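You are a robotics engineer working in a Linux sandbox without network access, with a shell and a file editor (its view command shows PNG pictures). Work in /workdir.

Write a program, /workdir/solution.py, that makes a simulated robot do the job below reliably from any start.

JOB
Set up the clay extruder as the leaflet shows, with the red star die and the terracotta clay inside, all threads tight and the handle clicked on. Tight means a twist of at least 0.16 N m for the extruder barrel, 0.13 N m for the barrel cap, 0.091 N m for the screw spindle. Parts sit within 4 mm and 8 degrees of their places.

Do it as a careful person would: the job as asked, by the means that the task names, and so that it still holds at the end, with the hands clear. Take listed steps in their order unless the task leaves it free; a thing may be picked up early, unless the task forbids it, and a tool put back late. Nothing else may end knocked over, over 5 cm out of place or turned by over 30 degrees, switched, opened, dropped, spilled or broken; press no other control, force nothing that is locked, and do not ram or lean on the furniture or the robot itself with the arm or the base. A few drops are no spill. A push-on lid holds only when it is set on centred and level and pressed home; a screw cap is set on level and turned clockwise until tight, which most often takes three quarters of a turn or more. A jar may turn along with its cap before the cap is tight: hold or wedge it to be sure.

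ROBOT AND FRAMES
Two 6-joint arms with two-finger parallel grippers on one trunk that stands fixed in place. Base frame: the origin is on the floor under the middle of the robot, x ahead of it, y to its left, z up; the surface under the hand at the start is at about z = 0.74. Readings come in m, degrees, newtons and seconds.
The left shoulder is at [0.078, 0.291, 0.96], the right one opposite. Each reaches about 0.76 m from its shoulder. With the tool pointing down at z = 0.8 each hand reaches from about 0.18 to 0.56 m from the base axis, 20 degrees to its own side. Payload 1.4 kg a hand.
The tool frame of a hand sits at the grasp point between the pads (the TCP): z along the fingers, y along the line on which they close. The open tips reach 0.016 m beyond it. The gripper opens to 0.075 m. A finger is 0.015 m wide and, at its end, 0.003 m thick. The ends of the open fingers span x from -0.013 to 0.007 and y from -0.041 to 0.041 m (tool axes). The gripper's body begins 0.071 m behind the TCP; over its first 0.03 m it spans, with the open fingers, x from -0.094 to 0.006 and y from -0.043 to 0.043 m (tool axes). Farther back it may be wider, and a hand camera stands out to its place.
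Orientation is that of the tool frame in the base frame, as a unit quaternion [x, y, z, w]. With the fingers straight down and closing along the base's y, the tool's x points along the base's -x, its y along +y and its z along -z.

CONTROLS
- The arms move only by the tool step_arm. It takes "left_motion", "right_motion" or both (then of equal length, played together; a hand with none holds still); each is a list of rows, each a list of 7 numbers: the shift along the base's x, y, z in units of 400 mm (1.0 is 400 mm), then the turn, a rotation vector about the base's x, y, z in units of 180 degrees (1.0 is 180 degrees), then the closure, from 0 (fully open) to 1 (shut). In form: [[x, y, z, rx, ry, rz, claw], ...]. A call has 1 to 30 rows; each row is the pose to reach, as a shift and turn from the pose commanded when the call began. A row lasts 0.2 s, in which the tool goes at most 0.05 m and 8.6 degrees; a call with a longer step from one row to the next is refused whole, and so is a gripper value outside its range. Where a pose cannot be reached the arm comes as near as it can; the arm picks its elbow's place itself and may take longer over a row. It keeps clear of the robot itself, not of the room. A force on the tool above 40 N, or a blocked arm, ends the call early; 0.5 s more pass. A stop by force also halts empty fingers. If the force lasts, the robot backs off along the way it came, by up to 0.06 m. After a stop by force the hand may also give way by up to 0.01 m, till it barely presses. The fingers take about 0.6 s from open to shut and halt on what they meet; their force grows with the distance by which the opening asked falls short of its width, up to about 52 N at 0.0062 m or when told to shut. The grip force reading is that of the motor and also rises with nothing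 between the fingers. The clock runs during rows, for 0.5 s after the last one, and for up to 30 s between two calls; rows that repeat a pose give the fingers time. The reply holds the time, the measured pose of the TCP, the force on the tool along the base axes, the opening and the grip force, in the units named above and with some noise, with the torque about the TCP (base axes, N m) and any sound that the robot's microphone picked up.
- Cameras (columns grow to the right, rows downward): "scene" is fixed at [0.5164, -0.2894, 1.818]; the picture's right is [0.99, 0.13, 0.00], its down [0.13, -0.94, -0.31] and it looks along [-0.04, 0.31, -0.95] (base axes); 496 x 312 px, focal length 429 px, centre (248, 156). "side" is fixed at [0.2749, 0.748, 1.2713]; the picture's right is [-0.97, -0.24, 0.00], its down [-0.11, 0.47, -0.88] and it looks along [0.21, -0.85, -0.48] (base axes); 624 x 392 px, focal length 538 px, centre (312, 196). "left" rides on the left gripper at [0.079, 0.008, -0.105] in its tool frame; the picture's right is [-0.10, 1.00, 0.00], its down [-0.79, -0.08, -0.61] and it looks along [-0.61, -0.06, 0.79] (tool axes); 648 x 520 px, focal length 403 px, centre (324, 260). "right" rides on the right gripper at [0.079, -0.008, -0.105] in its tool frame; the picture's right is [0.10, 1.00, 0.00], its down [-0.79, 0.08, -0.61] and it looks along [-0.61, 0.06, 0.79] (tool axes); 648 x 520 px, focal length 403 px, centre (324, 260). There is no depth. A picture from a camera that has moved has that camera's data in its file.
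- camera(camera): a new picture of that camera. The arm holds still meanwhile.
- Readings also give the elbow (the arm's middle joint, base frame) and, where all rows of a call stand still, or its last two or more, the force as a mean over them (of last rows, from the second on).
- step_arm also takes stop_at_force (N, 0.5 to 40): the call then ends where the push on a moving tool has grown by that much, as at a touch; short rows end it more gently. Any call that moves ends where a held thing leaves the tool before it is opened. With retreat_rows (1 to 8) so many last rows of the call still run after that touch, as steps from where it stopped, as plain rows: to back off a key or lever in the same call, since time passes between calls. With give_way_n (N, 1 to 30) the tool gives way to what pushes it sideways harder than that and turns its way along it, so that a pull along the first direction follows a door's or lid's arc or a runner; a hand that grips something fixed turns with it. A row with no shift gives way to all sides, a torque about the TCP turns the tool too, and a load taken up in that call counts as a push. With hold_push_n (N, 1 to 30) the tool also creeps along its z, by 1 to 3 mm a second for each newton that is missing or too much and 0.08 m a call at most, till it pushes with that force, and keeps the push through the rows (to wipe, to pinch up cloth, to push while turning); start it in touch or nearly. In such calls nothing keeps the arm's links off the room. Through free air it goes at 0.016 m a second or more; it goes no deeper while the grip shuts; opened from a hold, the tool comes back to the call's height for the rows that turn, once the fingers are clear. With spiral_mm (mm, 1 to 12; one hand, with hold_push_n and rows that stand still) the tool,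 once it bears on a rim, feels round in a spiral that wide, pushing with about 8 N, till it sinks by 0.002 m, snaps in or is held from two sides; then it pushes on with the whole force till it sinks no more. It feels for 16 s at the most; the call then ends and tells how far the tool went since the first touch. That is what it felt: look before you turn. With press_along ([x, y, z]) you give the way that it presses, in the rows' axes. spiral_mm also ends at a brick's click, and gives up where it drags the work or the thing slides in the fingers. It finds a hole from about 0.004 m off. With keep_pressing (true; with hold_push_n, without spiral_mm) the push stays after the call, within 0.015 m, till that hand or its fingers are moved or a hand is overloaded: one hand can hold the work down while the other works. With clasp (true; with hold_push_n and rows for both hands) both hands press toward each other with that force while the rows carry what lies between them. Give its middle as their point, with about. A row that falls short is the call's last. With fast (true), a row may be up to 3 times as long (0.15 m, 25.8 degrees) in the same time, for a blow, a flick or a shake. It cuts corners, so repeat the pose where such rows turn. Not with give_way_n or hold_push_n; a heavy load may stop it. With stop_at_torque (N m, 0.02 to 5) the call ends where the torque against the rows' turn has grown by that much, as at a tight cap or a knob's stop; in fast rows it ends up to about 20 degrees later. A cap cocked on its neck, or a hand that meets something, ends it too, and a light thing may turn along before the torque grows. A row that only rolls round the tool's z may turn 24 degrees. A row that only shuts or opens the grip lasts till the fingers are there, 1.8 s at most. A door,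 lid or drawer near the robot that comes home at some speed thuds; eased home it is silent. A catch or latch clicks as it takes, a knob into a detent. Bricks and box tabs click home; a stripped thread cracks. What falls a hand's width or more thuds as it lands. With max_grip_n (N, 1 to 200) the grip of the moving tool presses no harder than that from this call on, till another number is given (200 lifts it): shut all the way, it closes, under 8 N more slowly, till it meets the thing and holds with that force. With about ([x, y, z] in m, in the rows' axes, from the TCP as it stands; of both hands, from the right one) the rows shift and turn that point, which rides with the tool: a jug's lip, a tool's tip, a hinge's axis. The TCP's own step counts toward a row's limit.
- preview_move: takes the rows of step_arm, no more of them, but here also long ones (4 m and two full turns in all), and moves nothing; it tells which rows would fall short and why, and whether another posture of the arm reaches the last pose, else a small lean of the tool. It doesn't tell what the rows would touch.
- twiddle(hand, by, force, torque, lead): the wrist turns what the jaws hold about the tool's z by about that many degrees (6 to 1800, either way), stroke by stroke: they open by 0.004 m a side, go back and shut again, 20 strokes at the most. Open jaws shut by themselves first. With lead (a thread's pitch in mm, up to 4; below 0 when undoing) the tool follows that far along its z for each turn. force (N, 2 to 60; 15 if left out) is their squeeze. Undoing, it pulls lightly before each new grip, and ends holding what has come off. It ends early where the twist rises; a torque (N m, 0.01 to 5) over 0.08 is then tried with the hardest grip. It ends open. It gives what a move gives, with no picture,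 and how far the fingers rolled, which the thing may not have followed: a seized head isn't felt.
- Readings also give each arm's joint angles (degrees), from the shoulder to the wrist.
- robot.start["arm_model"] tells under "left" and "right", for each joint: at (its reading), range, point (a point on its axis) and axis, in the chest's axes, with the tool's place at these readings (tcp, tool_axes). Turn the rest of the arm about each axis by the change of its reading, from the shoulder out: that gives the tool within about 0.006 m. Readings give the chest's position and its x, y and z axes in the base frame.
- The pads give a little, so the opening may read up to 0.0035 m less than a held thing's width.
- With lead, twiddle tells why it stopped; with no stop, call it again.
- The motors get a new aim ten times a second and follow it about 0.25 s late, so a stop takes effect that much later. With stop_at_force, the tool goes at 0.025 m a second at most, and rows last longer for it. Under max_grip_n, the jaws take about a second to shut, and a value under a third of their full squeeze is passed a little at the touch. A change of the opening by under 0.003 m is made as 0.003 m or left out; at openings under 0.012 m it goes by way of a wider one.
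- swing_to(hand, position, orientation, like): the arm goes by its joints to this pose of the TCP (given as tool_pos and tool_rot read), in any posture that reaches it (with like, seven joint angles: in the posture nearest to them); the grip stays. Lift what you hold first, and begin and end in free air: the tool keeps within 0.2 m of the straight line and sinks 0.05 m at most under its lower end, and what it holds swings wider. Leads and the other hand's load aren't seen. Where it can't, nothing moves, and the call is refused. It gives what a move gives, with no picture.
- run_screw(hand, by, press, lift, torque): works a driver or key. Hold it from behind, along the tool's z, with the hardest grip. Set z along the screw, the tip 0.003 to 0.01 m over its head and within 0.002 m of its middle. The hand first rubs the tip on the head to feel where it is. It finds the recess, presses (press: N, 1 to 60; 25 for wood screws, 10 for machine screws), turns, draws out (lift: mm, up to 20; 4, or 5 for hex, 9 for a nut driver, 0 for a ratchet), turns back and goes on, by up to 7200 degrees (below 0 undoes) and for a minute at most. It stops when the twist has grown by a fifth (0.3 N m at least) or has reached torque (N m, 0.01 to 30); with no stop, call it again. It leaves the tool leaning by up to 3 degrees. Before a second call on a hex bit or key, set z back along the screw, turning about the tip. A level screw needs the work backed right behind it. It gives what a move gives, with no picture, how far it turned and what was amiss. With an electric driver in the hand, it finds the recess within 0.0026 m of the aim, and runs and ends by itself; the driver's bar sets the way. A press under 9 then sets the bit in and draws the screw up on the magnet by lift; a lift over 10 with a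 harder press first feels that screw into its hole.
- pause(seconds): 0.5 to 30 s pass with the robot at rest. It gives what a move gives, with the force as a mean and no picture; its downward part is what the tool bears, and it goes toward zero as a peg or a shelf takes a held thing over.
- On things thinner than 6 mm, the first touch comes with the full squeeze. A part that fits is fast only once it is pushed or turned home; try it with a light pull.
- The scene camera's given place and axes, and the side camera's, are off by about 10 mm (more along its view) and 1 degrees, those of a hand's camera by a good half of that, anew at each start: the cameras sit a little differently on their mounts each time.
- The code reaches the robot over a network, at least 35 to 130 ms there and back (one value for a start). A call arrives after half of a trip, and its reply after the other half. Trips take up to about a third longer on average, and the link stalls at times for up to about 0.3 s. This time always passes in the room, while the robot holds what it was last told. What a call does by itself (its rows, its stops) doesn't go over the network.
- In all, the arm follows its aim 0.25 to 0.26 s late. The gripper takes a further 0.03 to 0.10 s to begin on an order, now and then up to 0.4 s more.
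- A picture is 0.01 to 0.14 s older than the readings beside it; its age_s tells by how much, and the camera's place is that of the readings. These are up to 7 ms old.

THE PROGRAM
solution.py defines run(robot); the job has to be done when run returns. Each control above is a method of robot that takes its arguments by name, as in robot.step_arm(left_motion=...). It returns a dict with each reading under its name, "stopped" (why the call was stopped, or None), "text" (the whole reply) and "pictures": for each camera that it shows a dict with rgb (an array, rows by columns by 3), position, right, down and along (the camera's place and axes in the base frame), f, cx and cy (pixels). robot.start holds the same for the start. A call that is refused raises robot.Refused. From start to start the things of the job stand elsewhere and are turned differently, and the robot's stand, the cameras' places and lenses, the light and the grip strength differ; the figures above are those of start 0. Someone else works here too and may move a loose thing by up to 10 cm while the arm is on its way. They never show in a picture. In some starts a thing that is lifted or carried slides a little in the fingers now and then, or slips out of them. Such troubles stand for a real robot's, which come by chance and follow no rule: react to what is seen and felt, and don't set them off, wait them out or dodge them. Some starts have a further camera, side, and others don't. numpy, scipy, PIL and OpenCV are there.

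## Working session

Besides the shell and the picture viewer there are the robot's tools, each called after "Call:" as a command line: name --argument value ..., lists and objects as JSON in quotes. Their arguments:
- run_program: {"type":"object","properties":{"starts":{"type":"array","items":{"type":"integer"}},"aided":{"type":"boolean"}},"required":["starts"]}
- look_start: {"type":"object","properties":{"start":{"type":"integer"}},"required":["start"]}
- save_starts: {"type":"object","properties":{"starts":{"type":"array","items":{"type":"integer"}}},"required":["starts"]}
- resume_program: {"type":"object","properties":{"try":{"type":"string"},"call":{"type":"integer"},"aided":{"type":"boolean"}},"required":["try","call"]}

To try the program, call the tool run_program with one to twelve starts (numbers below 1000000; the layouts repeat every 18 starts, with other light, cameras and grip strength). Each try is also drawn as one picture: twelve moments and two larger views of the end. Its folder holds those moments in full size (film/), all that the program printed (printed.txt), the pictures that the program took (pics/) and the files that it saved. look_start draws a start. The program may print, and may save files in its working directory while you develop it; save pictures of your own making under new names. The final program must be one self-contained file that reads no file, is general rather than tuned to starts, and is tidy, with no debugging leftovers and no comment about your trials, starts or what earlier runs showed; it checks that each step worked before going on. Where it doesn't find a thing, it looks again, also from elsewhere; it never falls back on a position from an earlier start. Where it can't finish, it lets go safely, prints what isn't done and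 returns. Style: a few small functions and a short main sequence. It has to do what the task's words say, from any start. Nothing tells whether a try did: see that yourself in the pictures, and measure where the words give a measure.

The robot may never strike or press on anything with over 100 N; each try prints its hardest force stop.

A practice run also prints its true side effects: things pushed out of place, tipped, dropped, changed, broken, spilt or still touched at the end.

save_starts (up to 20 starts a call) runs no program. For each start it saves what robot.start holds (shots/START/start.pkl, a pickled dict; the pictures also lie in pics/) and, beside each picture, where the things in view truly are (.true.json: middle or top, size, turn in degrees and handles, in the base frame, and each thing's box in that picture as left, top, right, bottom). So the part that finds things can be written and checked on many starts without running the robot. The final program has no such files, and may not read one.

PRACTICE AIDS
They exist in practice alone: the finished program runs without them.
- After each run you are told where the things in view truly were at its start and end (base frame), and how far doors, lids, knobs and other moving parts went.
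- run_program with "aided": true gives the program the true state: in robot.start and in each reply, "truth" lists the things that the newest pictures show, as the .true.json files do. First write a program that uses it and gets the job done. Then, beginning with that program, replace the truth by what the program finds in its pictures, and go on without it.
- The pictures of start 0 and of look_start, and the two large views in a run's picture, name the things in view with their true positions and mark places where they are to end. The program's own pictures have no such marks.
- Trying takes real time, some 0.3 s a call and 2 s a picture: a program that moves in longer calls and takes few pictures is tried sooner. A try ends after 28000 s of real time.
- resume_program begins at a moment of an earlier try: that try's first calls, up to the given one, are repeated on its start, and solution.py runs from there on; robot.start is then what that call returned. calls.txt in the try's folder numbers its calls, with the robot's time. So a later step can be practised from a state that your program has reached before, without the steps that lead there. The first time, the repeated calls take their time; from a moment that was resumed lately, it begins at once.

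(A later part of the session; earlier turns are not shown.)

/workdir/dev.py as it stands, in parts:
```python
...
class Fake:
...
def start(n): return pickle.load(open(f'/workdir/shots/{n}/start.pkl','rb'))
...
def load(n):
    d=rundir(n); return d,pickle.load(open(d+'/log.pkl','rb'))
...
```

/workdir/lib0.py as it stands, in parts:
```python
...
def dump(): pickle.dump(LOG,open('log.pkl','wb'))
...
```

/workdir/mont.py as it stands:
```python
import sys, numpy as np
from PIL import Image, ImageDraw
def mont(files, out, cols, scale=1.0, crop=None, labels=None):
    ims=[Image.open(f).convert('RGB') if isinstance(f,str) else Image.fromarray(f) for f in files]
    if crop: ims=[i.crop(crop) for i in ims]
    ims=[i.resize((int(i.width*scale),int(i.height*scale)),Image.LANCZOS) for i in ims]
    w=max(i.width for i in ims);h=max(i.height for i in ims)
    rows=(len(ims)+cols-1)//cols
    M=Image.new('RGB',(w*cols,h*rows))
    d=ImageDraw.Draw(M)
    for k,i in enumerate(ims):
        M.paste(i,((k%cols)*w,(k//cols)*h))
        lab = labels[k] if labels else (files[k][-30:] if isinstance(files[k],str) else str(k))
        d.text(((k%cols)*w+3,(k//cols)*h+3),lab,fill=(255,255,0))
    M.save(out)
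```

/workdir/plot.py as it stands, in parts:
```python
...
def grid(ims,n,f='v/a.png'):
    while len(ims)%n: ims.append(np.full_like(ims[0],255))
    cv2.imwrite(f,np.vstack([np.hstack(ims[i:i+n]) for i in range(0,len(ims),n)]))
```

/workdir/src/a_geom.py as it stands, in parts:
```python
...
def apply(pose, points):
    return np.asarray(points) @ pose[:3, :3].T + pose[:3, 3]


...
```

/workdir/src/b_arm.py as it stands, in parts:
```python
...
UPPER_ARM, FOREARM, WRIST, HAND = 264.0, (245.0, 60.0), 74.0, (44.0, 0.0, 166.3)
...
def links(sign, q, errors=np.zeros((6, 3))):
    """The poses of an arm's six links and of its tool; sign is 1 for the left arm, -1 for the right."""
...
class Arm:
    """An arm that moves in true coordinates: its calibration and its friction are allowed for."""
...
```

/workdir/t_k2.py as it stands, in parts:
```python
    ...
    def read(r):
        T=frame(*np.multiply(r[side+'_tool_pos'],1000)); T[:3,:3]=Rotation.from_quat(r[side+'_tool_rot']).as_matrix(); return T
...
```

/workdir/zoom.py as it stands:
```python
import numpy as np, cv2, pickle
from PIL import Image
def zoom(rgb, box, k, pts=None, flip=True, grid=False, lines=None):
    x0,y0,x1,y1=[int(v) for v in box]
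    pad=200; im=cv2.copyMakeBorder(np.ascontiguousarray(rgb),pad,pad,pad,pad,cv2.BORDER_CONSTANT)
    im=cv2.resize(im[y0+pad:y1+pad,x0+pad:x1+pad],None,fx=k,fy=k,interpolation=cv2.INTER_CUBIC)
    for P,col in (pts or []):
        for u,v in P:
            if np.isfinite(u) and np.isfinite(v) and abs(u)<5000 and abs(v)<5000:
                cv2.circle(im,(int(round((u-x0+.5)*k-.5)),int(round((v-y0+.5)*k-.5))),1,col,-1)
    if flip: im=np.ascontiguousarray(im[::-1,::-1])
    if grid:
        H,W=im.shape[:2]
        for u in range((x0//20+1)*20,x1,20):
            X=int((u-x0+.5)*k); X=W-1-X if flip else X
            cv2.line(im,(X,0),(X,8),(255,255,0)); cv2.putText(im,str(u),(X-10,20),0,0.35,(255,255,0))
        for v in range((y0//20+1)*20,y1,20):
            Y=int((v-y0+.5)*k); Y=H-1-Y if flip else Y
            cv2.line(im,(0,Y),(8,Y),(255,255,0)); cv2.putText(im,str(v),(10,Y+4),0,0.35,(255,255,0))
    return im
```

```bash
cd /workdir; cat > t_pr.py <<'EOF'
exec(open('dev.py').read())
import re
O=pickle.load(open('runs/029_start114/probe.pkl','rb'))
C=collections.Counter(re.sub(r'[\d.]+','#',t)[:200] for s,q,t in O)
for k,v in C.most_common(12): print(v,repr(k))
print([t for s,q,t in O if 'body' in t][:2])
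EOF
python3 t_pr.py; cat /tmp/collect.out
```

```text
733 'every row is in reach'
21 "left hand would fall short: row # (row #: the arm would meet the robot's body; short by # m and # degrees; no clear posture reaches the last pose from here; it does with the tool turned by [-#, #, -#]"
15 'left hand would fall short: row #, #, # (row #: joint # at its end (# is at the shoulder); short by # m and # degrees; another posture of the arm reaches the last pose)'
15 'left hand would fall short: row #, # (row #: joint # at its end (# is at the shoulder); short by # m and # degrees; another posture of the arm reaches the last pose)'
13 'left hand would fall short: row # (row #: joint # at its end (# is at the shoulder); short by # m and # degrees; another posture of the arm reaches the last pose)'
9 "left hand would fall short: row # (row #: the arm would meet the robot's body; short by # m and # degrees; no clear posture reaches the last pose from here; it does with the tool turned by [#, #, #] d"
8 "left hand would fall short: row # (row #: the arm would meet the robot's body; short by # m and # degrees; no clear posture reaches the last pose from here; it does with the tool turned by [#, #, -#] "
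7 'left hand would fall short: row #, #, #, # (row #: joint # at its end (# is at the shoulder); short by # m and # degrees; another posture of the arm reaches the last pose)'
7 'left hand would fall short: row #, #, #, #, # (row #: joint # at its end (# is at the shoulder); short by # m and # degrees; another posture of the arm reaches the last pose)'
7 "right hand would fall short: row # (row #: the arm would meet the robot's body; short by # m and # degrees; no clear posture reaches the last pose from here; it does with the tool turned by [-#, #, -#"
6 "left hand would fall short: row #, # (row #: the arm would meet the robot's body; short by # m and # degrees; no clear posture reaches the last pose from here; it does with the tool turned by [-#, #, "
5 'left hand would fall short: row #, #, #, #, #, # (row #: joint # at its end (# is at the shoulder); short by # m and # degrees; another posture of the arm reaches the last pose)'
["left hand would fall short: row 10 (row 10: the arm would meet the robot's body; short by 0.021 m and 0.0 degrees; no clear posture reaches the last pose from here; it does with the tool turned by [-11.0, 10.0, 1.0] degrees about the base axes)", "left hand would fall short: row 10 (row 10: the arm would meet the robot's body; short by 0.014 m and 0.0 degrees; no clear posture reaches the last pose from here; it does with the tool turned by [-9.0, 12.0, -4.0] degrees about the base axes)"]
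Setback: left hand out of reach, approached as far as the arm can: row 6 (row 6: joint 4 at its end (1 is at the shoulder); short by 0.003 m and 2.0 degrees)
Setback: left hand out of reach, approached as far as the arm can: row 7 (row 7: joint 4 at its end (1 is at the shoulder); short by 0.003 m and 1.0 degrees)
Setback: the left arm cannot reach that far
Setback: the left arm cannot reach that far
Setback: the left arm cannot reach that far
Setback: the left arm cannot reach that far
Setback: the left arm cannot reach that far
Setback: the left arm cannot reach that far
Setback: the left arm cannot reach that far
Setback: the left arm cannot reach that far
Setback: the left arm cannot reach that far
Not built in: barrel, clay, piston, cap, spindle, handle
028_start124 16 138
Setback: the cap is not where it was
Setback: the spindle is not in its place
Setback: the spindle is not to be seen
Setback: there is no way to take the spindle
Setback: the spindle is not to be seen
Setback: there is no way to take the spindle
Setback: there is no way to take the spindle
Setback: the spindle is not to be seen
Setback: the spindle is not to be seen
Not built in: spindle, handle
028_start121 56 615
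```

```bash
cd /workdir; cat > t_pr.py <<'EOF'
exec(open('dev.py').read())
import re
O=pickle.load(open('runs/029_start114/probe.pkl','rb'))
a=Arm(Fake(start(6)),'left'); R=[]
for s,q,t in O:
    if 'at its end' in t or t.startswith('REF'): continue
    L=links(s,q); P=L[-1]; m=re.search(r'short by ([\d.]+) m',t)
    pts=dict(cam=apply(P,(79,8*s,-105)),wr=L[3][:3,3],yaw=L[4][:3,3],mot=apply(L[3],(WRIST,0,55)),el=L[2][:3,3],tcp=P[:3,3],back=apply(P,(-80,0,-84)))
    R.append((s,q,'body' in t,float(m[1])*1000 if m else 0,{k:v*[1,s,1] for k,v in pts.items()}))
pickle.dump(R,open('/tmp/R.pkl','wb'))
import matplotlib; matplotlib.use('Agg'); import matplotlib.pyplot as plt
f,ax=plt.subplots(2,4,figsize=(16,9))
for k,n in enumerate(('cam','wr','mot','el')):
    X=np.array([r[4][n] for r in R]); b=np.array([r[2] for r in R])
    for j,(u,v) in enumerate(((0,1),(0,2))):
        ax[j,k].scatter(X[~b,u],X[~b,v],s=4); ax[j,k].scatter(X[b,u],X[b,v],s=10,c='r'); ax[j,k].set_title(n+' '+'xyz'[u]+'xyz'[v]); ax[j,k].grid()
plt.tight_layout(); plt.savefig('o.png',dpi=85)
EOF
python3 t_pr.py
```

```text
Traceback (most recent call last):
  File "/workdir/t_pr.py", line 11, in <module>
    import matplotlib; matplotlib.use('Agg'); import matplotlib.pyplot as plt
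    ^^^^^^^^^^^^^^^^^
ModuleNotFoundError: No module named 'matplotlib'
```

View /workdir/o.png

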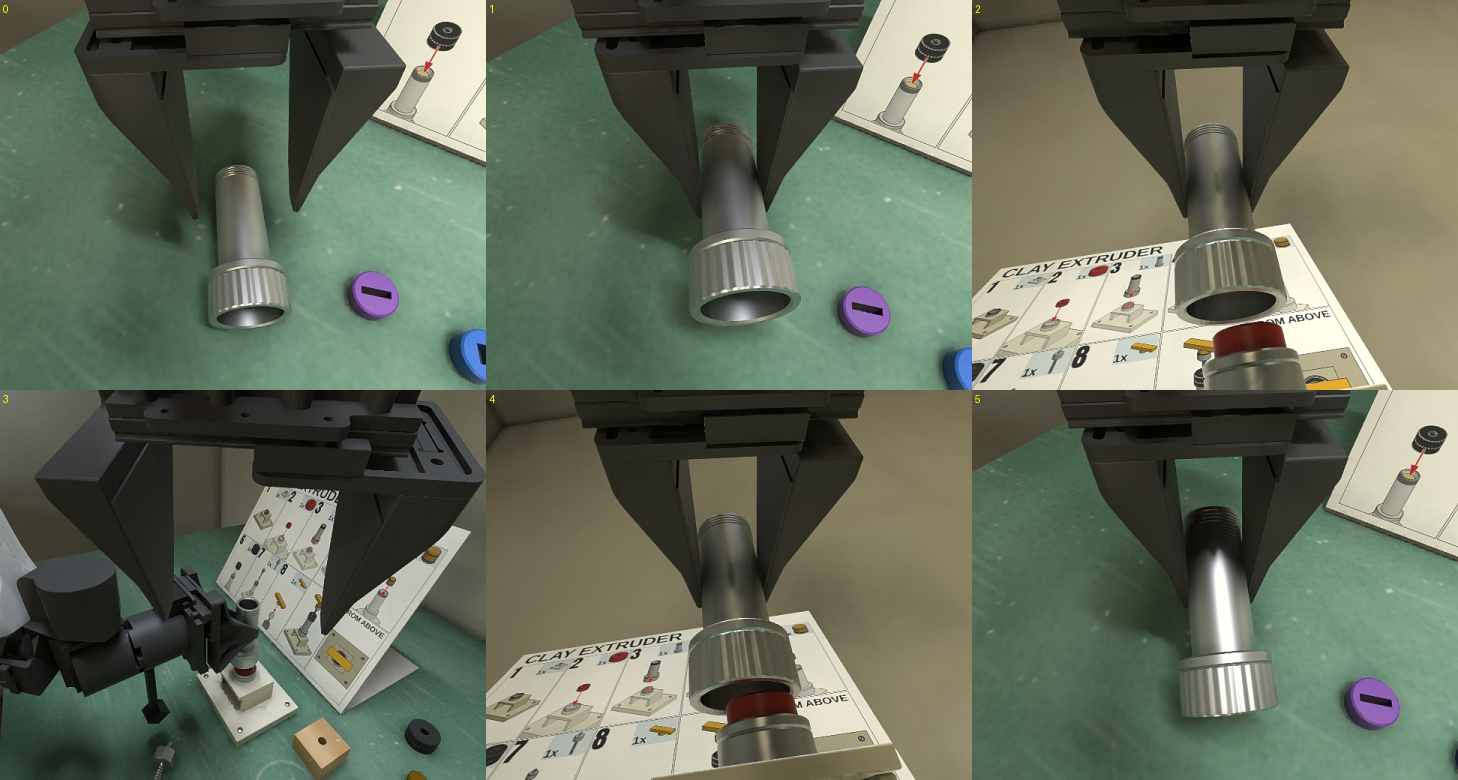

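```bash
cd /workdir; python3 - <<'EOF'
import pickle,numpy as np
np.set_printoptions(precision=0,suppress=True,linewidth=200)
R=pickle.load(open('/tmp/R.pkl','rb'))
B=[r for r in R if r[2]]; F=[r for r in R if not r[2]]
print(len(B),len(F))
for r in sorted(B,key=lambda r:r[3])[:45]: print(r[0],int(r[3]),r[1],*[f'{k} {r[4][k]}' for k in('cam','yaw','el','back')])
print('free with least cam x')
for r in sorted(F,key=lambda r:r[4]['cam'][0])[:22]: print(r[0],r[1],*[f'{k} {r[4][k]}' for k in('cam','yaw','el','back')])
EOF
```

```text
82 734
1 3 [-21. -38. 167.  21.  46. -39.] cam [145. 353. 864.] yaw [176. 345. 998.] el [ -72.  249. 1169.] back [246. 293. 974.]
1 3 [ 65.  33. 121.  -6. 119.  35.] cam [170.  -2. 796.] yaw [213. -31. 923.] el [ 129.  150. 1180.] back [290. -60. 886.]
1 3 [  56.   22.  130.   36.  108. -100.] cam [340. 126. 919.] yaw [215.  72. 944.] el [ 126.  203. 1205.] back [198.  83. 857.]
1 3 [ 60.   9. 145.  20. 100. -95.] cam [301. 145. 918.] yaw [177. 100. 954.] el [  91.  247. 1221.] back [162.  84. 867.]
1 3 [ 46.   3. 156. -16. 102.  20.] cam [163. 163. 832.] yaw [215. 138. 957.] el [  85.  274. 1224.] back [287. 104. 915.]
1 4 [-61.  12. 171. -31.  27. -61.] cam [147. 449. 769.] yaw [137. 439. 906.] el [  96.  365. 1218.] back [223. 414. 907.]
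1 4 [ 79.  71.  50.  50. 105. -83.] cam [ 291. -186.  872.] yaw [ 159. -214.  900.] el [ 111.   35. 1047.] back [ 150. -235.  813.]
1 5 [ 59.  26. 120.   6. 112.  31.] cam [191.  31. 841.] yaw [247.  -6. 961.] el [ 132.  183. 1196.] back [319. -32. 915.]
1 5 [ 69.  46.  99.  54. 121. -46.] cam [273.  61. 931.] yaw [195. -51. 911.] el [ 135.  106. 1145.] back [212. -42. 823.]
-1 5 [ 47.  47. 152. -81. 126.  22.] cam [243. 107. 718.] yaw [233. 112. 856.] el [ 204.  144. 1142.] back [323. 102. 858.]
1 6 [-54. -29. 166.   4.  53. -28.] cam [121. 413. 862.] yaw [148. 424. 997.] el [  -2.  213. 1192.] back [234. 436. 974.]
1 6 [ 33.  -3. 156.  -0.  84.  17.] cam [146. 204. 859.] yaw [232. 190. 965.] el [  67.  296. 1224.] back [290. 154. 907.]
1 6 [ 78.  55.  88.  41. 126. -71.] cam [271. -60. 901.] yaw [ 148. -117.  878.] el [ 109.   69. 1111.] back [ 170. -117.  791.]
1 6 [ 36.  34. 166. -72.  45. -36.] cam [244. 182. 746.] yaw [222. 183. 882.] el [ 197.  202. 1178.] back [222.  94. 878.]
-1 6 [ 65.  45. 104.  41. 106. -81.] cam [333.  34. 874.] yaw [217. -37. 896.] el [ 147.  114. 1148.] back [203. -33. 808.]
-1 6 [ -9.   1. 163.  -0.  94. -42.] cam [152. 408. 859.] yaw [231. 326. 936.] el [  83.  304. 1224.] back [283. 316. 863.]
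-1 6 [ 70.  48.  79.  44. 117.  87.] cam [ 141. -164.  856.] yaw [ 216. -132.  966.] el [ 133.   98. 1138.] back [ 285. -119.  910.]
1 7 [-25.  17. 146.   8.  73. -43.] cam [181. 433. 826.] yaw [274. 402. 923.] el [ 147.  341. 1213.] back [328. 375. 856.]
1 7 [-37.   5. 164.  13.  29. -94.] cam [186. 403. 783.] yaw [179. 390. 920.] el [  96.  327. 1223.] back [230. 317. 911.]
1 8 [ 64.  44. 104.  11. 126.  64.] cam [186. -77. 779.] yaw [238. -71. 906.] el [ 148.  117. 1150.] back [320. -67. 868.]
1 8 [ 67.  38.  97.  28.  77. -55.] cam [293. -19. 870.] yaw [226. -86. 970.] el [ 132.  134. 1169.] back [ 199. -144.  906.]
-1 8 [ 75.  48.  88.  51. 129. 104.] cam [ 118. -126.  800.] yaw [ 169. -105.  926.] el [ 117.   91. 1136.] back [242. -71. 886.]
-1 8 [-24.  10. 158.  -6.  95.  -9.] cam [140. 372. 830.] yaw [241. 382. 923.] el [ 120.  327. 1220.] back [295. 407. 855.]
-1 8 [ 69.  44. 100.  21. 123.  56.] cam [147. -58. 793.] yaw [209. -86. 913.] el [ 134.  109. 1149.] back [286. -91. 866.]
1 9 [ 70.  45.  96.  35. 108. -51.] cam [286.  19. 887.] yaw [202. -86. 919.] el [ 131.  106. 1147.] back [ 211. -113.  834.]
1 9 [ 65.  19. 120.  22. 141.  68.] cam [176.  -4. 859.] yaw [200.  -5. 994.] el [ 104.  204. 1210.] back [286.  12. 974.]
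-1 9 [ 52.  -3. 158.  11. 128.  56.] cam [114. 168. 831.] yaw [174. 156. 955.] el [  65.  294. 1224.] back [251. 178. 915.]
1 11 [ 60.  40. 102.  60.  98. -42.] cam [272. 120. 924.] yaw [238. -12. 935.] el [ 154.  134. 1161.] back [223. -11. 847.]
-1 11 [ 56.  16. 155.   1.  99. -92.] cam [289. 192. 869.] yaw [170. 135. 907.] el [ 111.  223. 1214.] back [157. 114. 821.]
1 12 [ 57.  36. 107.  37. 108.  83.] cam [167. -47. 846.] yaw [260. -13. 942.] el [ 154.  153. 1174.] back [313.  14. 874.]
-1 12 [ 32.  15. 153. -12.  91.   0.] cam [185. 232. 815.] yaw [254. 179. 922.] el [ 134.  254. 1215.] back [312. 145. 861.]
1 13 [ 66.  42. 138.  28. 123. -67.] cam [259. 177. 878.] yaw [153.  95. 848.] el [ 140.  122. 1157.] back [158. 127. 764.]
1 13 [ 16.  16. 147.   8.  97.  19.] cam [174. 241. 841.] yaw [284. 236. 923.] el [ 150.  274. 1213.] back [334. 244. 849.]
1 13 [ 68.  35. 113.  46. 114. -57.] cam [274.  92. 930.] yaw [183. -11. 928.] el [ 123.  140. 1176.] back [187.  -7. 838.]
1 14 [ 48.  24. 129.  11. 102.  39.] cam [178.  85. 841.] yaw [270.  68. 941.] el [ 145.  207. 1202.] back [332.  59. 877.]
1 14 [ 73.  24. 132. -33. 134.  34.] cam [162. -48. 827.] yaw [159. -30. 964.] el [  96.  179. 1202.] back [244. -61. 965.]
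1 14 [-39.  16. 169. -37.  57. -39.] cam [148. 418. 772.] yaw [192. 406. 902.] el [ 132.  358. 1214.] back [274. 391. 868.]
-1 14 [ 73.  70.  57.  76. 116. -68.] cam [314. -79. 897.] yaw [ 198. -152.  885.] el [ 138.   44. 1051.] back [ 199. -130.  798.]
1 15 [ 57.  12. 136.  24.  93. -43.] cam [241. 195. 901.] yaw [205.  80. 967.] el [ 102.  237. 1218.] back [209.  38. 888.]
1 15 [ 61. -29. 170. -11. 118.  18.] cam [123. 191. 856.] yaw [134. 168. 991.] el [   8.  392. 1192.] back [212. 129. 973.]
1 15 [ 20.   7. 164. -13. 100.  -4.] cam [148. 298. 822.] yaw [225. 241. 920.] el [ 110.  282. 1222.] back [289. 231. 857.]
1 15 [ 55.  16. 151.  10. 125.  87.] cam [121. 100. 792.] yaw [180. 128. 913.] el [ 114.  222. 1213.] back [245. 169. 867.]
1 15 [ 68.  44. 107.  53. 124. -48.] cam [270.  85. 931.] yaw [189. -21. 899.] el [ 136.  112. 1150.] back [206.  -2. 813.]
1 18 [ 34. -50. 172.  12. 106.  33.] cam [113. 214. 872.] yaw [ 152.  238. 1001.] el [ -92.  402. 1129.] back [237. 231. 972.]
1 18 [ 63.  45.  98.  14.  58. -74.] cam [330. -74. 807.] yaw [258. -85. 924.] el [ 154.  118. 1148.] back [ 207. -145.  881.]
free with least cam x
1 [-47. -32. 163.  10.  67. -25.] cam [117. 406. 880.] yaw [ 163.  411. 1010.] el [ -21.  213. 1185.] back [244. 430. 976.]
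1 [ 76.  18. 102.  22. 126.  50.] cam [120. -79. 947.] yaw [ 156.  -76. 1080.] el [  85.  202. 1211.] back [ 237. -106. 1054.]
1 [ 69.  17.  96.  62. 127.  69.] cam [120. -10. 979.] yaw [ 185.  -30. 1099.] el [  94.  209. 1212.] back [ 262.  -18. 1054.]
1 [ 55. -10. 146.  35. 133.  69.] cam [123. 143. 883.] yaw [ 175.  139. 1010.] el [  46.  320. 1220.] back [251. 170. 975.]
1 [ 46. -22. 153.  24. 115.  18.] cam [125. 230. 908.] yaw [ 183.  174. 1020.] el [   6.  355. 1205.] back [257. 162. 970.]
1 [ 68.   2. 143.  -5. 127.  47.] cam [130.  51. 863.] yaw [161.  55. 997.] el [  72.  271. 1224.] back [245.  35. 974.]
1 [ 56.   3. 130.  36. 111.  79.] cam [131.  38. 925.] yaw [ 211.   78. 1029.] el [  78.  273. 1224.] back [273.  97. 968.]
-1 [-52.  18. 160. -23.  51. -44.] cam [136. 451. 770.] yaw [181. 458. 900.] el [ 122.  381. 1211.] back [264. 449. 867.]
1 [ 51.  11. 138.  14.  96.  35.] cam [136. 115. 874.] yaw [231.  89. 971.] el [ 104.  246. 1219.] back [287.  67. 904.]
1 [-41. -34. 143.  36.  77.   1.] cam [141. 360. 976.] yaw [ 185.  408. 1098.] el [ -38.  216. 1178.] back [ 255.  444. 1053.]
1 [ 63.  42.  88.  51. 102.  77.] cam [142. -90. 888.] yaw [251. -76. 971.] el [ 149.  125. 1156.] back [300. -60. 898.]
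1 [ 15.  -9. 161.   2.  89.  30.] cam [146. 219. 864.] yaw [232. 253. 966.] el [  39.  306. 1221.] back [298. 252. 905.]
1 [-43. -21. 133.  45.  77.   0.] cam [150. 375. 999.] yaw [ 210.  438. 1106.] el [   4.  248. 1206.] back [ 270.  470. 1048.]
-1 [-48.   3. 155.  -0.  50. -47.] cam [153. 455. 819.] yaw [200. 455. 949.] el [  84.  326. 1224.] back [281. 436. 915.]
1 [-25.   8. 161.  -4.  86. -63.] cam [154. 463. 841.] yaw [226. 376. 920.] el [ 113.  325. 1221.] back [274. 357. 847.]
1 [ 49.  16. 113.  47.  92.  53.] cam [155.  52. 959.] yaw [ 273.   53. 1029.] el [ 122.  228. 1213.] back [315.  53. 950.]
1 [-33.  -2. 135.  39. 100.  -1.] cam [158. 387. 953.] yaw [ 264.  431. 1028.] el [  69.  306. 1224.] back [296. 467. 953.]
1 [ 15. -60. 159.  27.  84. -22.] cam [160. 321. 942.] yaw [ 159.  273. 1071.] el [-141.  354. 1092.] back [ 235.  230. 1051.]
1 [ 41. -33. 146.  20.  94.   8.] cam [160. 206. 956.] yaw [ 195.  182. 1087.] el [ -33.  381. 1182.] back [ 265.  136. 1056.]
1 [ 59.  15. 100.  49.  89. 109.] cam [ 167. -108. 1047.] yaw [ 244.   -5. 1095.] el [ 105.  225. 1215.] back [ 278.    3. 1012.]
-1 [-30.   5. 144.  23.  99.  14.] cam [168. 348. 890.] yaw [258. 415. 970.] el [  96.  321. 1223.] back [287. 457. 896.]
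1 [ 42.   3. 148.   7.  89.  -0.] cam [170. 210. 867.] yaw [232. 145. 970.] el [  84.  279. 1224.] back [279. 100. 908.]
```

```bash
cd /workdir; python3 - <<'EOF'
exec(open('dev.py').read())
import re
np.set_printoptions(precision=0)
O=pickle.load(open('runs/029_start114/probe.pkl','rb'))
print(collections.Counter(re.search(r'short: row ([\d, ]+)',t)[1] for s,q,t in O if 'body' in t))
R=[]
for s,q,t in O:
    if 'at its end' in t or t.startswith('REF'): continue
    L=links(s,q); P=L[-1]; m=re.search(r'short by ([\d.]+) m',t); rows=re.search(r'short: row ([\d, ]+)',t)
    if rows and '10' not in rows[1]: continue
    R.append((s,q,P,rows and rows[1],float(m[1])*1000 if m else 0))
pickle.dump(R,open('/tmp/R.pkl','wb'))
for s,q,P,rows,m in sorted([r for r in R if r[3]],key=lambda r:r[2][1,3]*r[0])[::2]:
    print(s,rows,int(m),q,'tcp',P[:3,3]*[1,s,1],'cam',apply(P,(79,8*s,-105))*[1,s,1],'back',apply(P,(-80,0,-84))*[1,s,1])
EOF
```

```text
Counter({'10 ': 54, '9, 10 ': 18, '8, 9, 10 ': 10})
1 8, 9, 10  4 [ 79.  71.  50.  50. 105. -83.] tcp [ 247. -217.  752.] cam [ 291. -186.  872.] back [ 150. -235.  813.]
-1 9, 10  22 [ 74.  76.  36.  71.  87. -83.] tcp [ 238. -180.  752.] cam [ 319. -160.  853.] back [ 169. -214.  839.]
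1 10  18 [ 63.  45.  98.  14.  58. -74.] tcp [ 236. -159.  770.] cam [330. -74. 807.] back [ 207. -145.  881.]
-1 10  6 [ 70.  48.  79.  44. 117.  87.] tcp [ 258. -143.  800.] cam [ 141. -164.  856.] back [ 285. -119.  910.]
1 10  8 [ 67.  38.  97.  28.  77. -55.] tcp [ 233. -113.  800.] cam [293. -19. 870.] back [ 199. -144.  906.]
-1 10  33 [ 81.  22. 123.  -4. 141.  47.] tcp [231. -94. 860.] cam [108. -50. 843.] back [201. -79. 971.]
-1 8, 9, 10  8 [ 69.  44. 100.  21. 123.  56.] tcp [271. -78. 752.] cam [147. -58. 793.] back [286. -91. 866.]
1 10  8 [ 64.  44. 104.  11. 126.  64.] tcp [315. -76. 752.] cam [186. -77. 779.] back [320. -67. 868.]
1 8, 9, 10  23 [ 73.  39. 123. -12. 133.  47.] tcp [264. -63. 752.] cam [138. -26. 756.] back [249. -62. 867.]
1 9, 10  3 [ 65.  33. 121.  -6. 119.  35.] tcp [288. -55. 770.] cam [170.  -2. 796.] back [290. -60. 886.]
1 10  24 [ 66.  36. 121.  -9. 132.  58.] tcp [309. -51. 770.] cam [178. -44. 775.] back [295. -35. 884.]
1 9, 10  24 [ 71.  31. 138. -28. 113.   7.] tcp [239. -29. 752.] cam [158.  71. 777.] back [220. -48. 865.]
1 10  5 [ 59.  26. 120.   6. 112.  31.] tcp [305. -21. 800.] cam [191.  31. 841.] back [319. -32. 915.]
1 10  12 [ 57.  36. 107.  37. 108.  83.] tcp [266.  -5. 770.] cam [167. -47. 846.] back [313.  14. 874.]
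1 10  9 [ 65.  19. 120.  22. 141.  68.] tcp [306.  14. 860.] cam [176.  -4. 859.] back [286.  12. 974.]
1 10  6 [ 36.  34. 166. -72.  45. -36.] tcp [232.  53. 770.] cam [244. 182. 746.] back [222.  94. 878.]
1 9, 10  27 [ 60.  25. 135.   4. 112.  39.] tcp [245.  54. 752.] cam [132.  88. 811.] back [274.  33. 862.]
1 10  26 [ 53.  22. 138.   6.  79. -59.] tcp [242.  65. 752.] cam [282. 163. 831.] back [211.  21. 855.]
1 9, 10  13 [ 68.  35. 113.  46. 114. -57.] tcp [255.  79. 800.] cam [274.  92. 930.] back [187.  -7. 838.]
-1 10  5 [ 47.  47. 152. -81. 126.  22.] tcp [368.  88. 752.] cam [243. 107. 718.] back [323. 102. 858.]
1 10  11 [ 60.  40. 102.  60.  98. -42.] tcp [238.  94. 800.] cam [272. 120. 924.] back [223. -11. 847.]
1 9, 10  3 [ 46.   3. 156. -16. 102.  20.] tcp [275. 103. 800.] cam [163. 163. 832.] back [287. 104. 915.]
1 9, 10  3 [ 60.   9. 145.  20. 100. -95.] tcp [250. 119. 800.] cam [301. 145. 918.] back [162.  84. 867.]
1 8, 9, 10  25 [ 79.  39. 143.   6. 132. -82.] tcp [240. 125. 752.] cam [231. 107. 882.] back [129.  92. 759.]
1 10  21 [ 60.  48. 100.  70. 105. -39.] tcp [233. 136. 800.] cam [270. 126. 926.] back [217.  22. 815.]
1 10  24 [  27.   16.  152.    6.   58. -100.] tcp [244. 145. 752.] cam [314. 245. 802.] back [211. 138. 863.]
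-1 8, 9, 10  11 [ 56.  16. 155.   1.  99. -92.] tcp [241. 155. 752.] cam [289. 192. 869.] back [157. 114. 821.]
-1 10  12 [ 32.  15. 153. -12.  91.   0.] tcp [280. 166. 752.] cam [185. 232. 815.] back [312. 145. 861.]
1 9, 10  19 [ 37.   3. 164. -17.  98.   7.] tcp [254. 173. 770.] cam [148. 235. 819.] back [273. 156. 883.]
1 10  25 [ 56.  22. 136.  35. 116. -89.] tcp [275. 183. 800.] cam [316. 167. 924.] back [191. 113. 839.]
-1 9, 10  37 [ 57.  32. 138.  29. 109. -76.] tcp [239. 197. 752.] cam [288. 195. 874.] back [174. 112. 797.]
1 10  18 [ 34. -50. 172.  12. 106.  33.] tcp [244. 203. 860.] cam [113. 214. 872.] back [237. 231. 972.]
1 10  31 [ 13.  11. 159. -15.  84.   1.] tcp [282. 230. 752.] cam [174. 274. 813.] back [321. 231. 861.]
1 10  13 [ 16.  16. 147.   8.  97.  19.] tcp [271. 246. 752.] cam [174. 241. 841.] back [334. 244. 849.]
1 10  3 [-21. -38. 167.  21.  46. -39.] tcp [249. 272. 860.] cam [145. 353. 864.] back [246. 293. 974.]
1 10  7 [-37.   5. 164.  13.  29. -94.] tcp [253. 292. 800.] cam [186. 403. 783.] back [230. 317. 911.]
-1 9, 10  20 [-35. -73. 166.  30.  42. -15.] tcp [253. 293. 940.] cam [130. 326. 905.] back [ 211.  323. 1044.]
-1 10  6 [ -9.   1. 163.  -0.  94. -42.] tcp [241. 370. 770.] cam [152. 408. 859.] back [283. 316. 863.]
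1 10  7 [-25.  17. 146.   8.  73. -43.] tcp [278. 381. 752.] cam [181. 433. 826.] back [328. 375. 856.]
-1 9, 10  8 [-24.  10. 158.  -6.  95.  -9.] tcp [241. 404. 752.] cam [140. 372. 830.] back [295. 407. 855.]
1 10  27 [-21.  14. 154.  -7.  95. -37.] tcp [265. 421. 752.] cam [165. 431. 837.] back [317. 382. 848.]
1 10  21 [-44.  16. 149. -10.  58. -27.] tcp [306. 436. 770.] cam [179. 441. 802.] back [316. 465. 882.]
```

```bash
cd /workdir; cat /tmp/collect.out | tail -20; ps aux | grep -c collect; wc -l src/*.py; ls
```

```text
Setback: the left arm cannot reach that far
Setback: the left arm cannot reach that far
Setback: the left arm cannot reach that far
Setback: the left arm cannot reach that far
Setback: the left arm cannot reach that far
Setback: the left arm cannot reach that far
Setback: the left arm cannot reach that far
Not built in: barrel, clay, piston, cap, spindle, handle
028_start124 16 138
Setback: the cap is not where it was
Setback: the spindle is not in its place
Setback: the spindle is not to be seen
Setback: there is no way to take the spindle
Setback: the spindle is not to be seen
Setback: there is no way to take the spindle
Setback: there is no way to take the spindle
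Setback: the spindle is not to be seen
Setback: the spindle is not to be seen
Not built in: spindle, handle
028_start121 56 615
2
  152 src/a_geom.py
  234 src/b_arm.py
  209 src/c_view.py
   81 src/d_cal.py
   83 src/e_parts.py
   77 src/f_room.py
  108 src/g_plan.py
   40 src/h_cell.py
  130 src/i_finding.py
   99 src/j_handling.py
  224 src/k_building.py
   53 src/l_main.py
   60 src/x_dev.py
 1550 total
bak
build.py
cal_fits.pkl
ck_hover.pkl
closeups.pkl
collect.py
dev.py
e1.py
e2.py
e3.py
e4.py
e5.py
ed.py
kin0.py
kin1.py
lg.sh
lib0.py
m1.py
m2.py
m3.py
m4.py
m5.py
m6.py
m7.py
m8.py
m9.py
mont.py
o.png
p1.py
p2.py
p3.py
p4.py
pics
plot.py
pv.py
rp.py
runs
shots
show.py
sights.pkl
sim.py
solution.py
src
stand_fits.pkl
start0
t_K.py
t_b.py
t_b2.py
t_b3.py
t_b4.py
t_c1.py
t_c2.py
t_c3.py
t_c4.py
t_c5.py
t_cal.py
t_cl.py
t_col.py
t_crop.py
t_f1.py
t_f2.py
t_f3.py
t_fing.py
t_fing2.py
t_fr.py
t_g.py
t_g2.py
t_geo.py
t_j.py
t_k2.py
t_kin.py
t_kp.py
t_l.py
t_lag.py
t_lay.py
t_m1.py
t_m2.py
t_p1.py
t_pic.py
t_plan.py
t_pnp.py
t_pr.py
t_prof.py
t_s1.py
t_s10.py
t_s2.py
t_s3.py
t_s4.py
t_s5.py
t_s6.py
t_s7.py
t_s8.py
t_s9.py
t_slip.py
t_sp.py
t_sp2.py
t_sp3.py
t_sp4.py
t_st.py
t_stand.py
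t_txt.py
t_why.py
tm.py
tr.py
two.sh
tx.py
v
vis0.py
zoom.py
```

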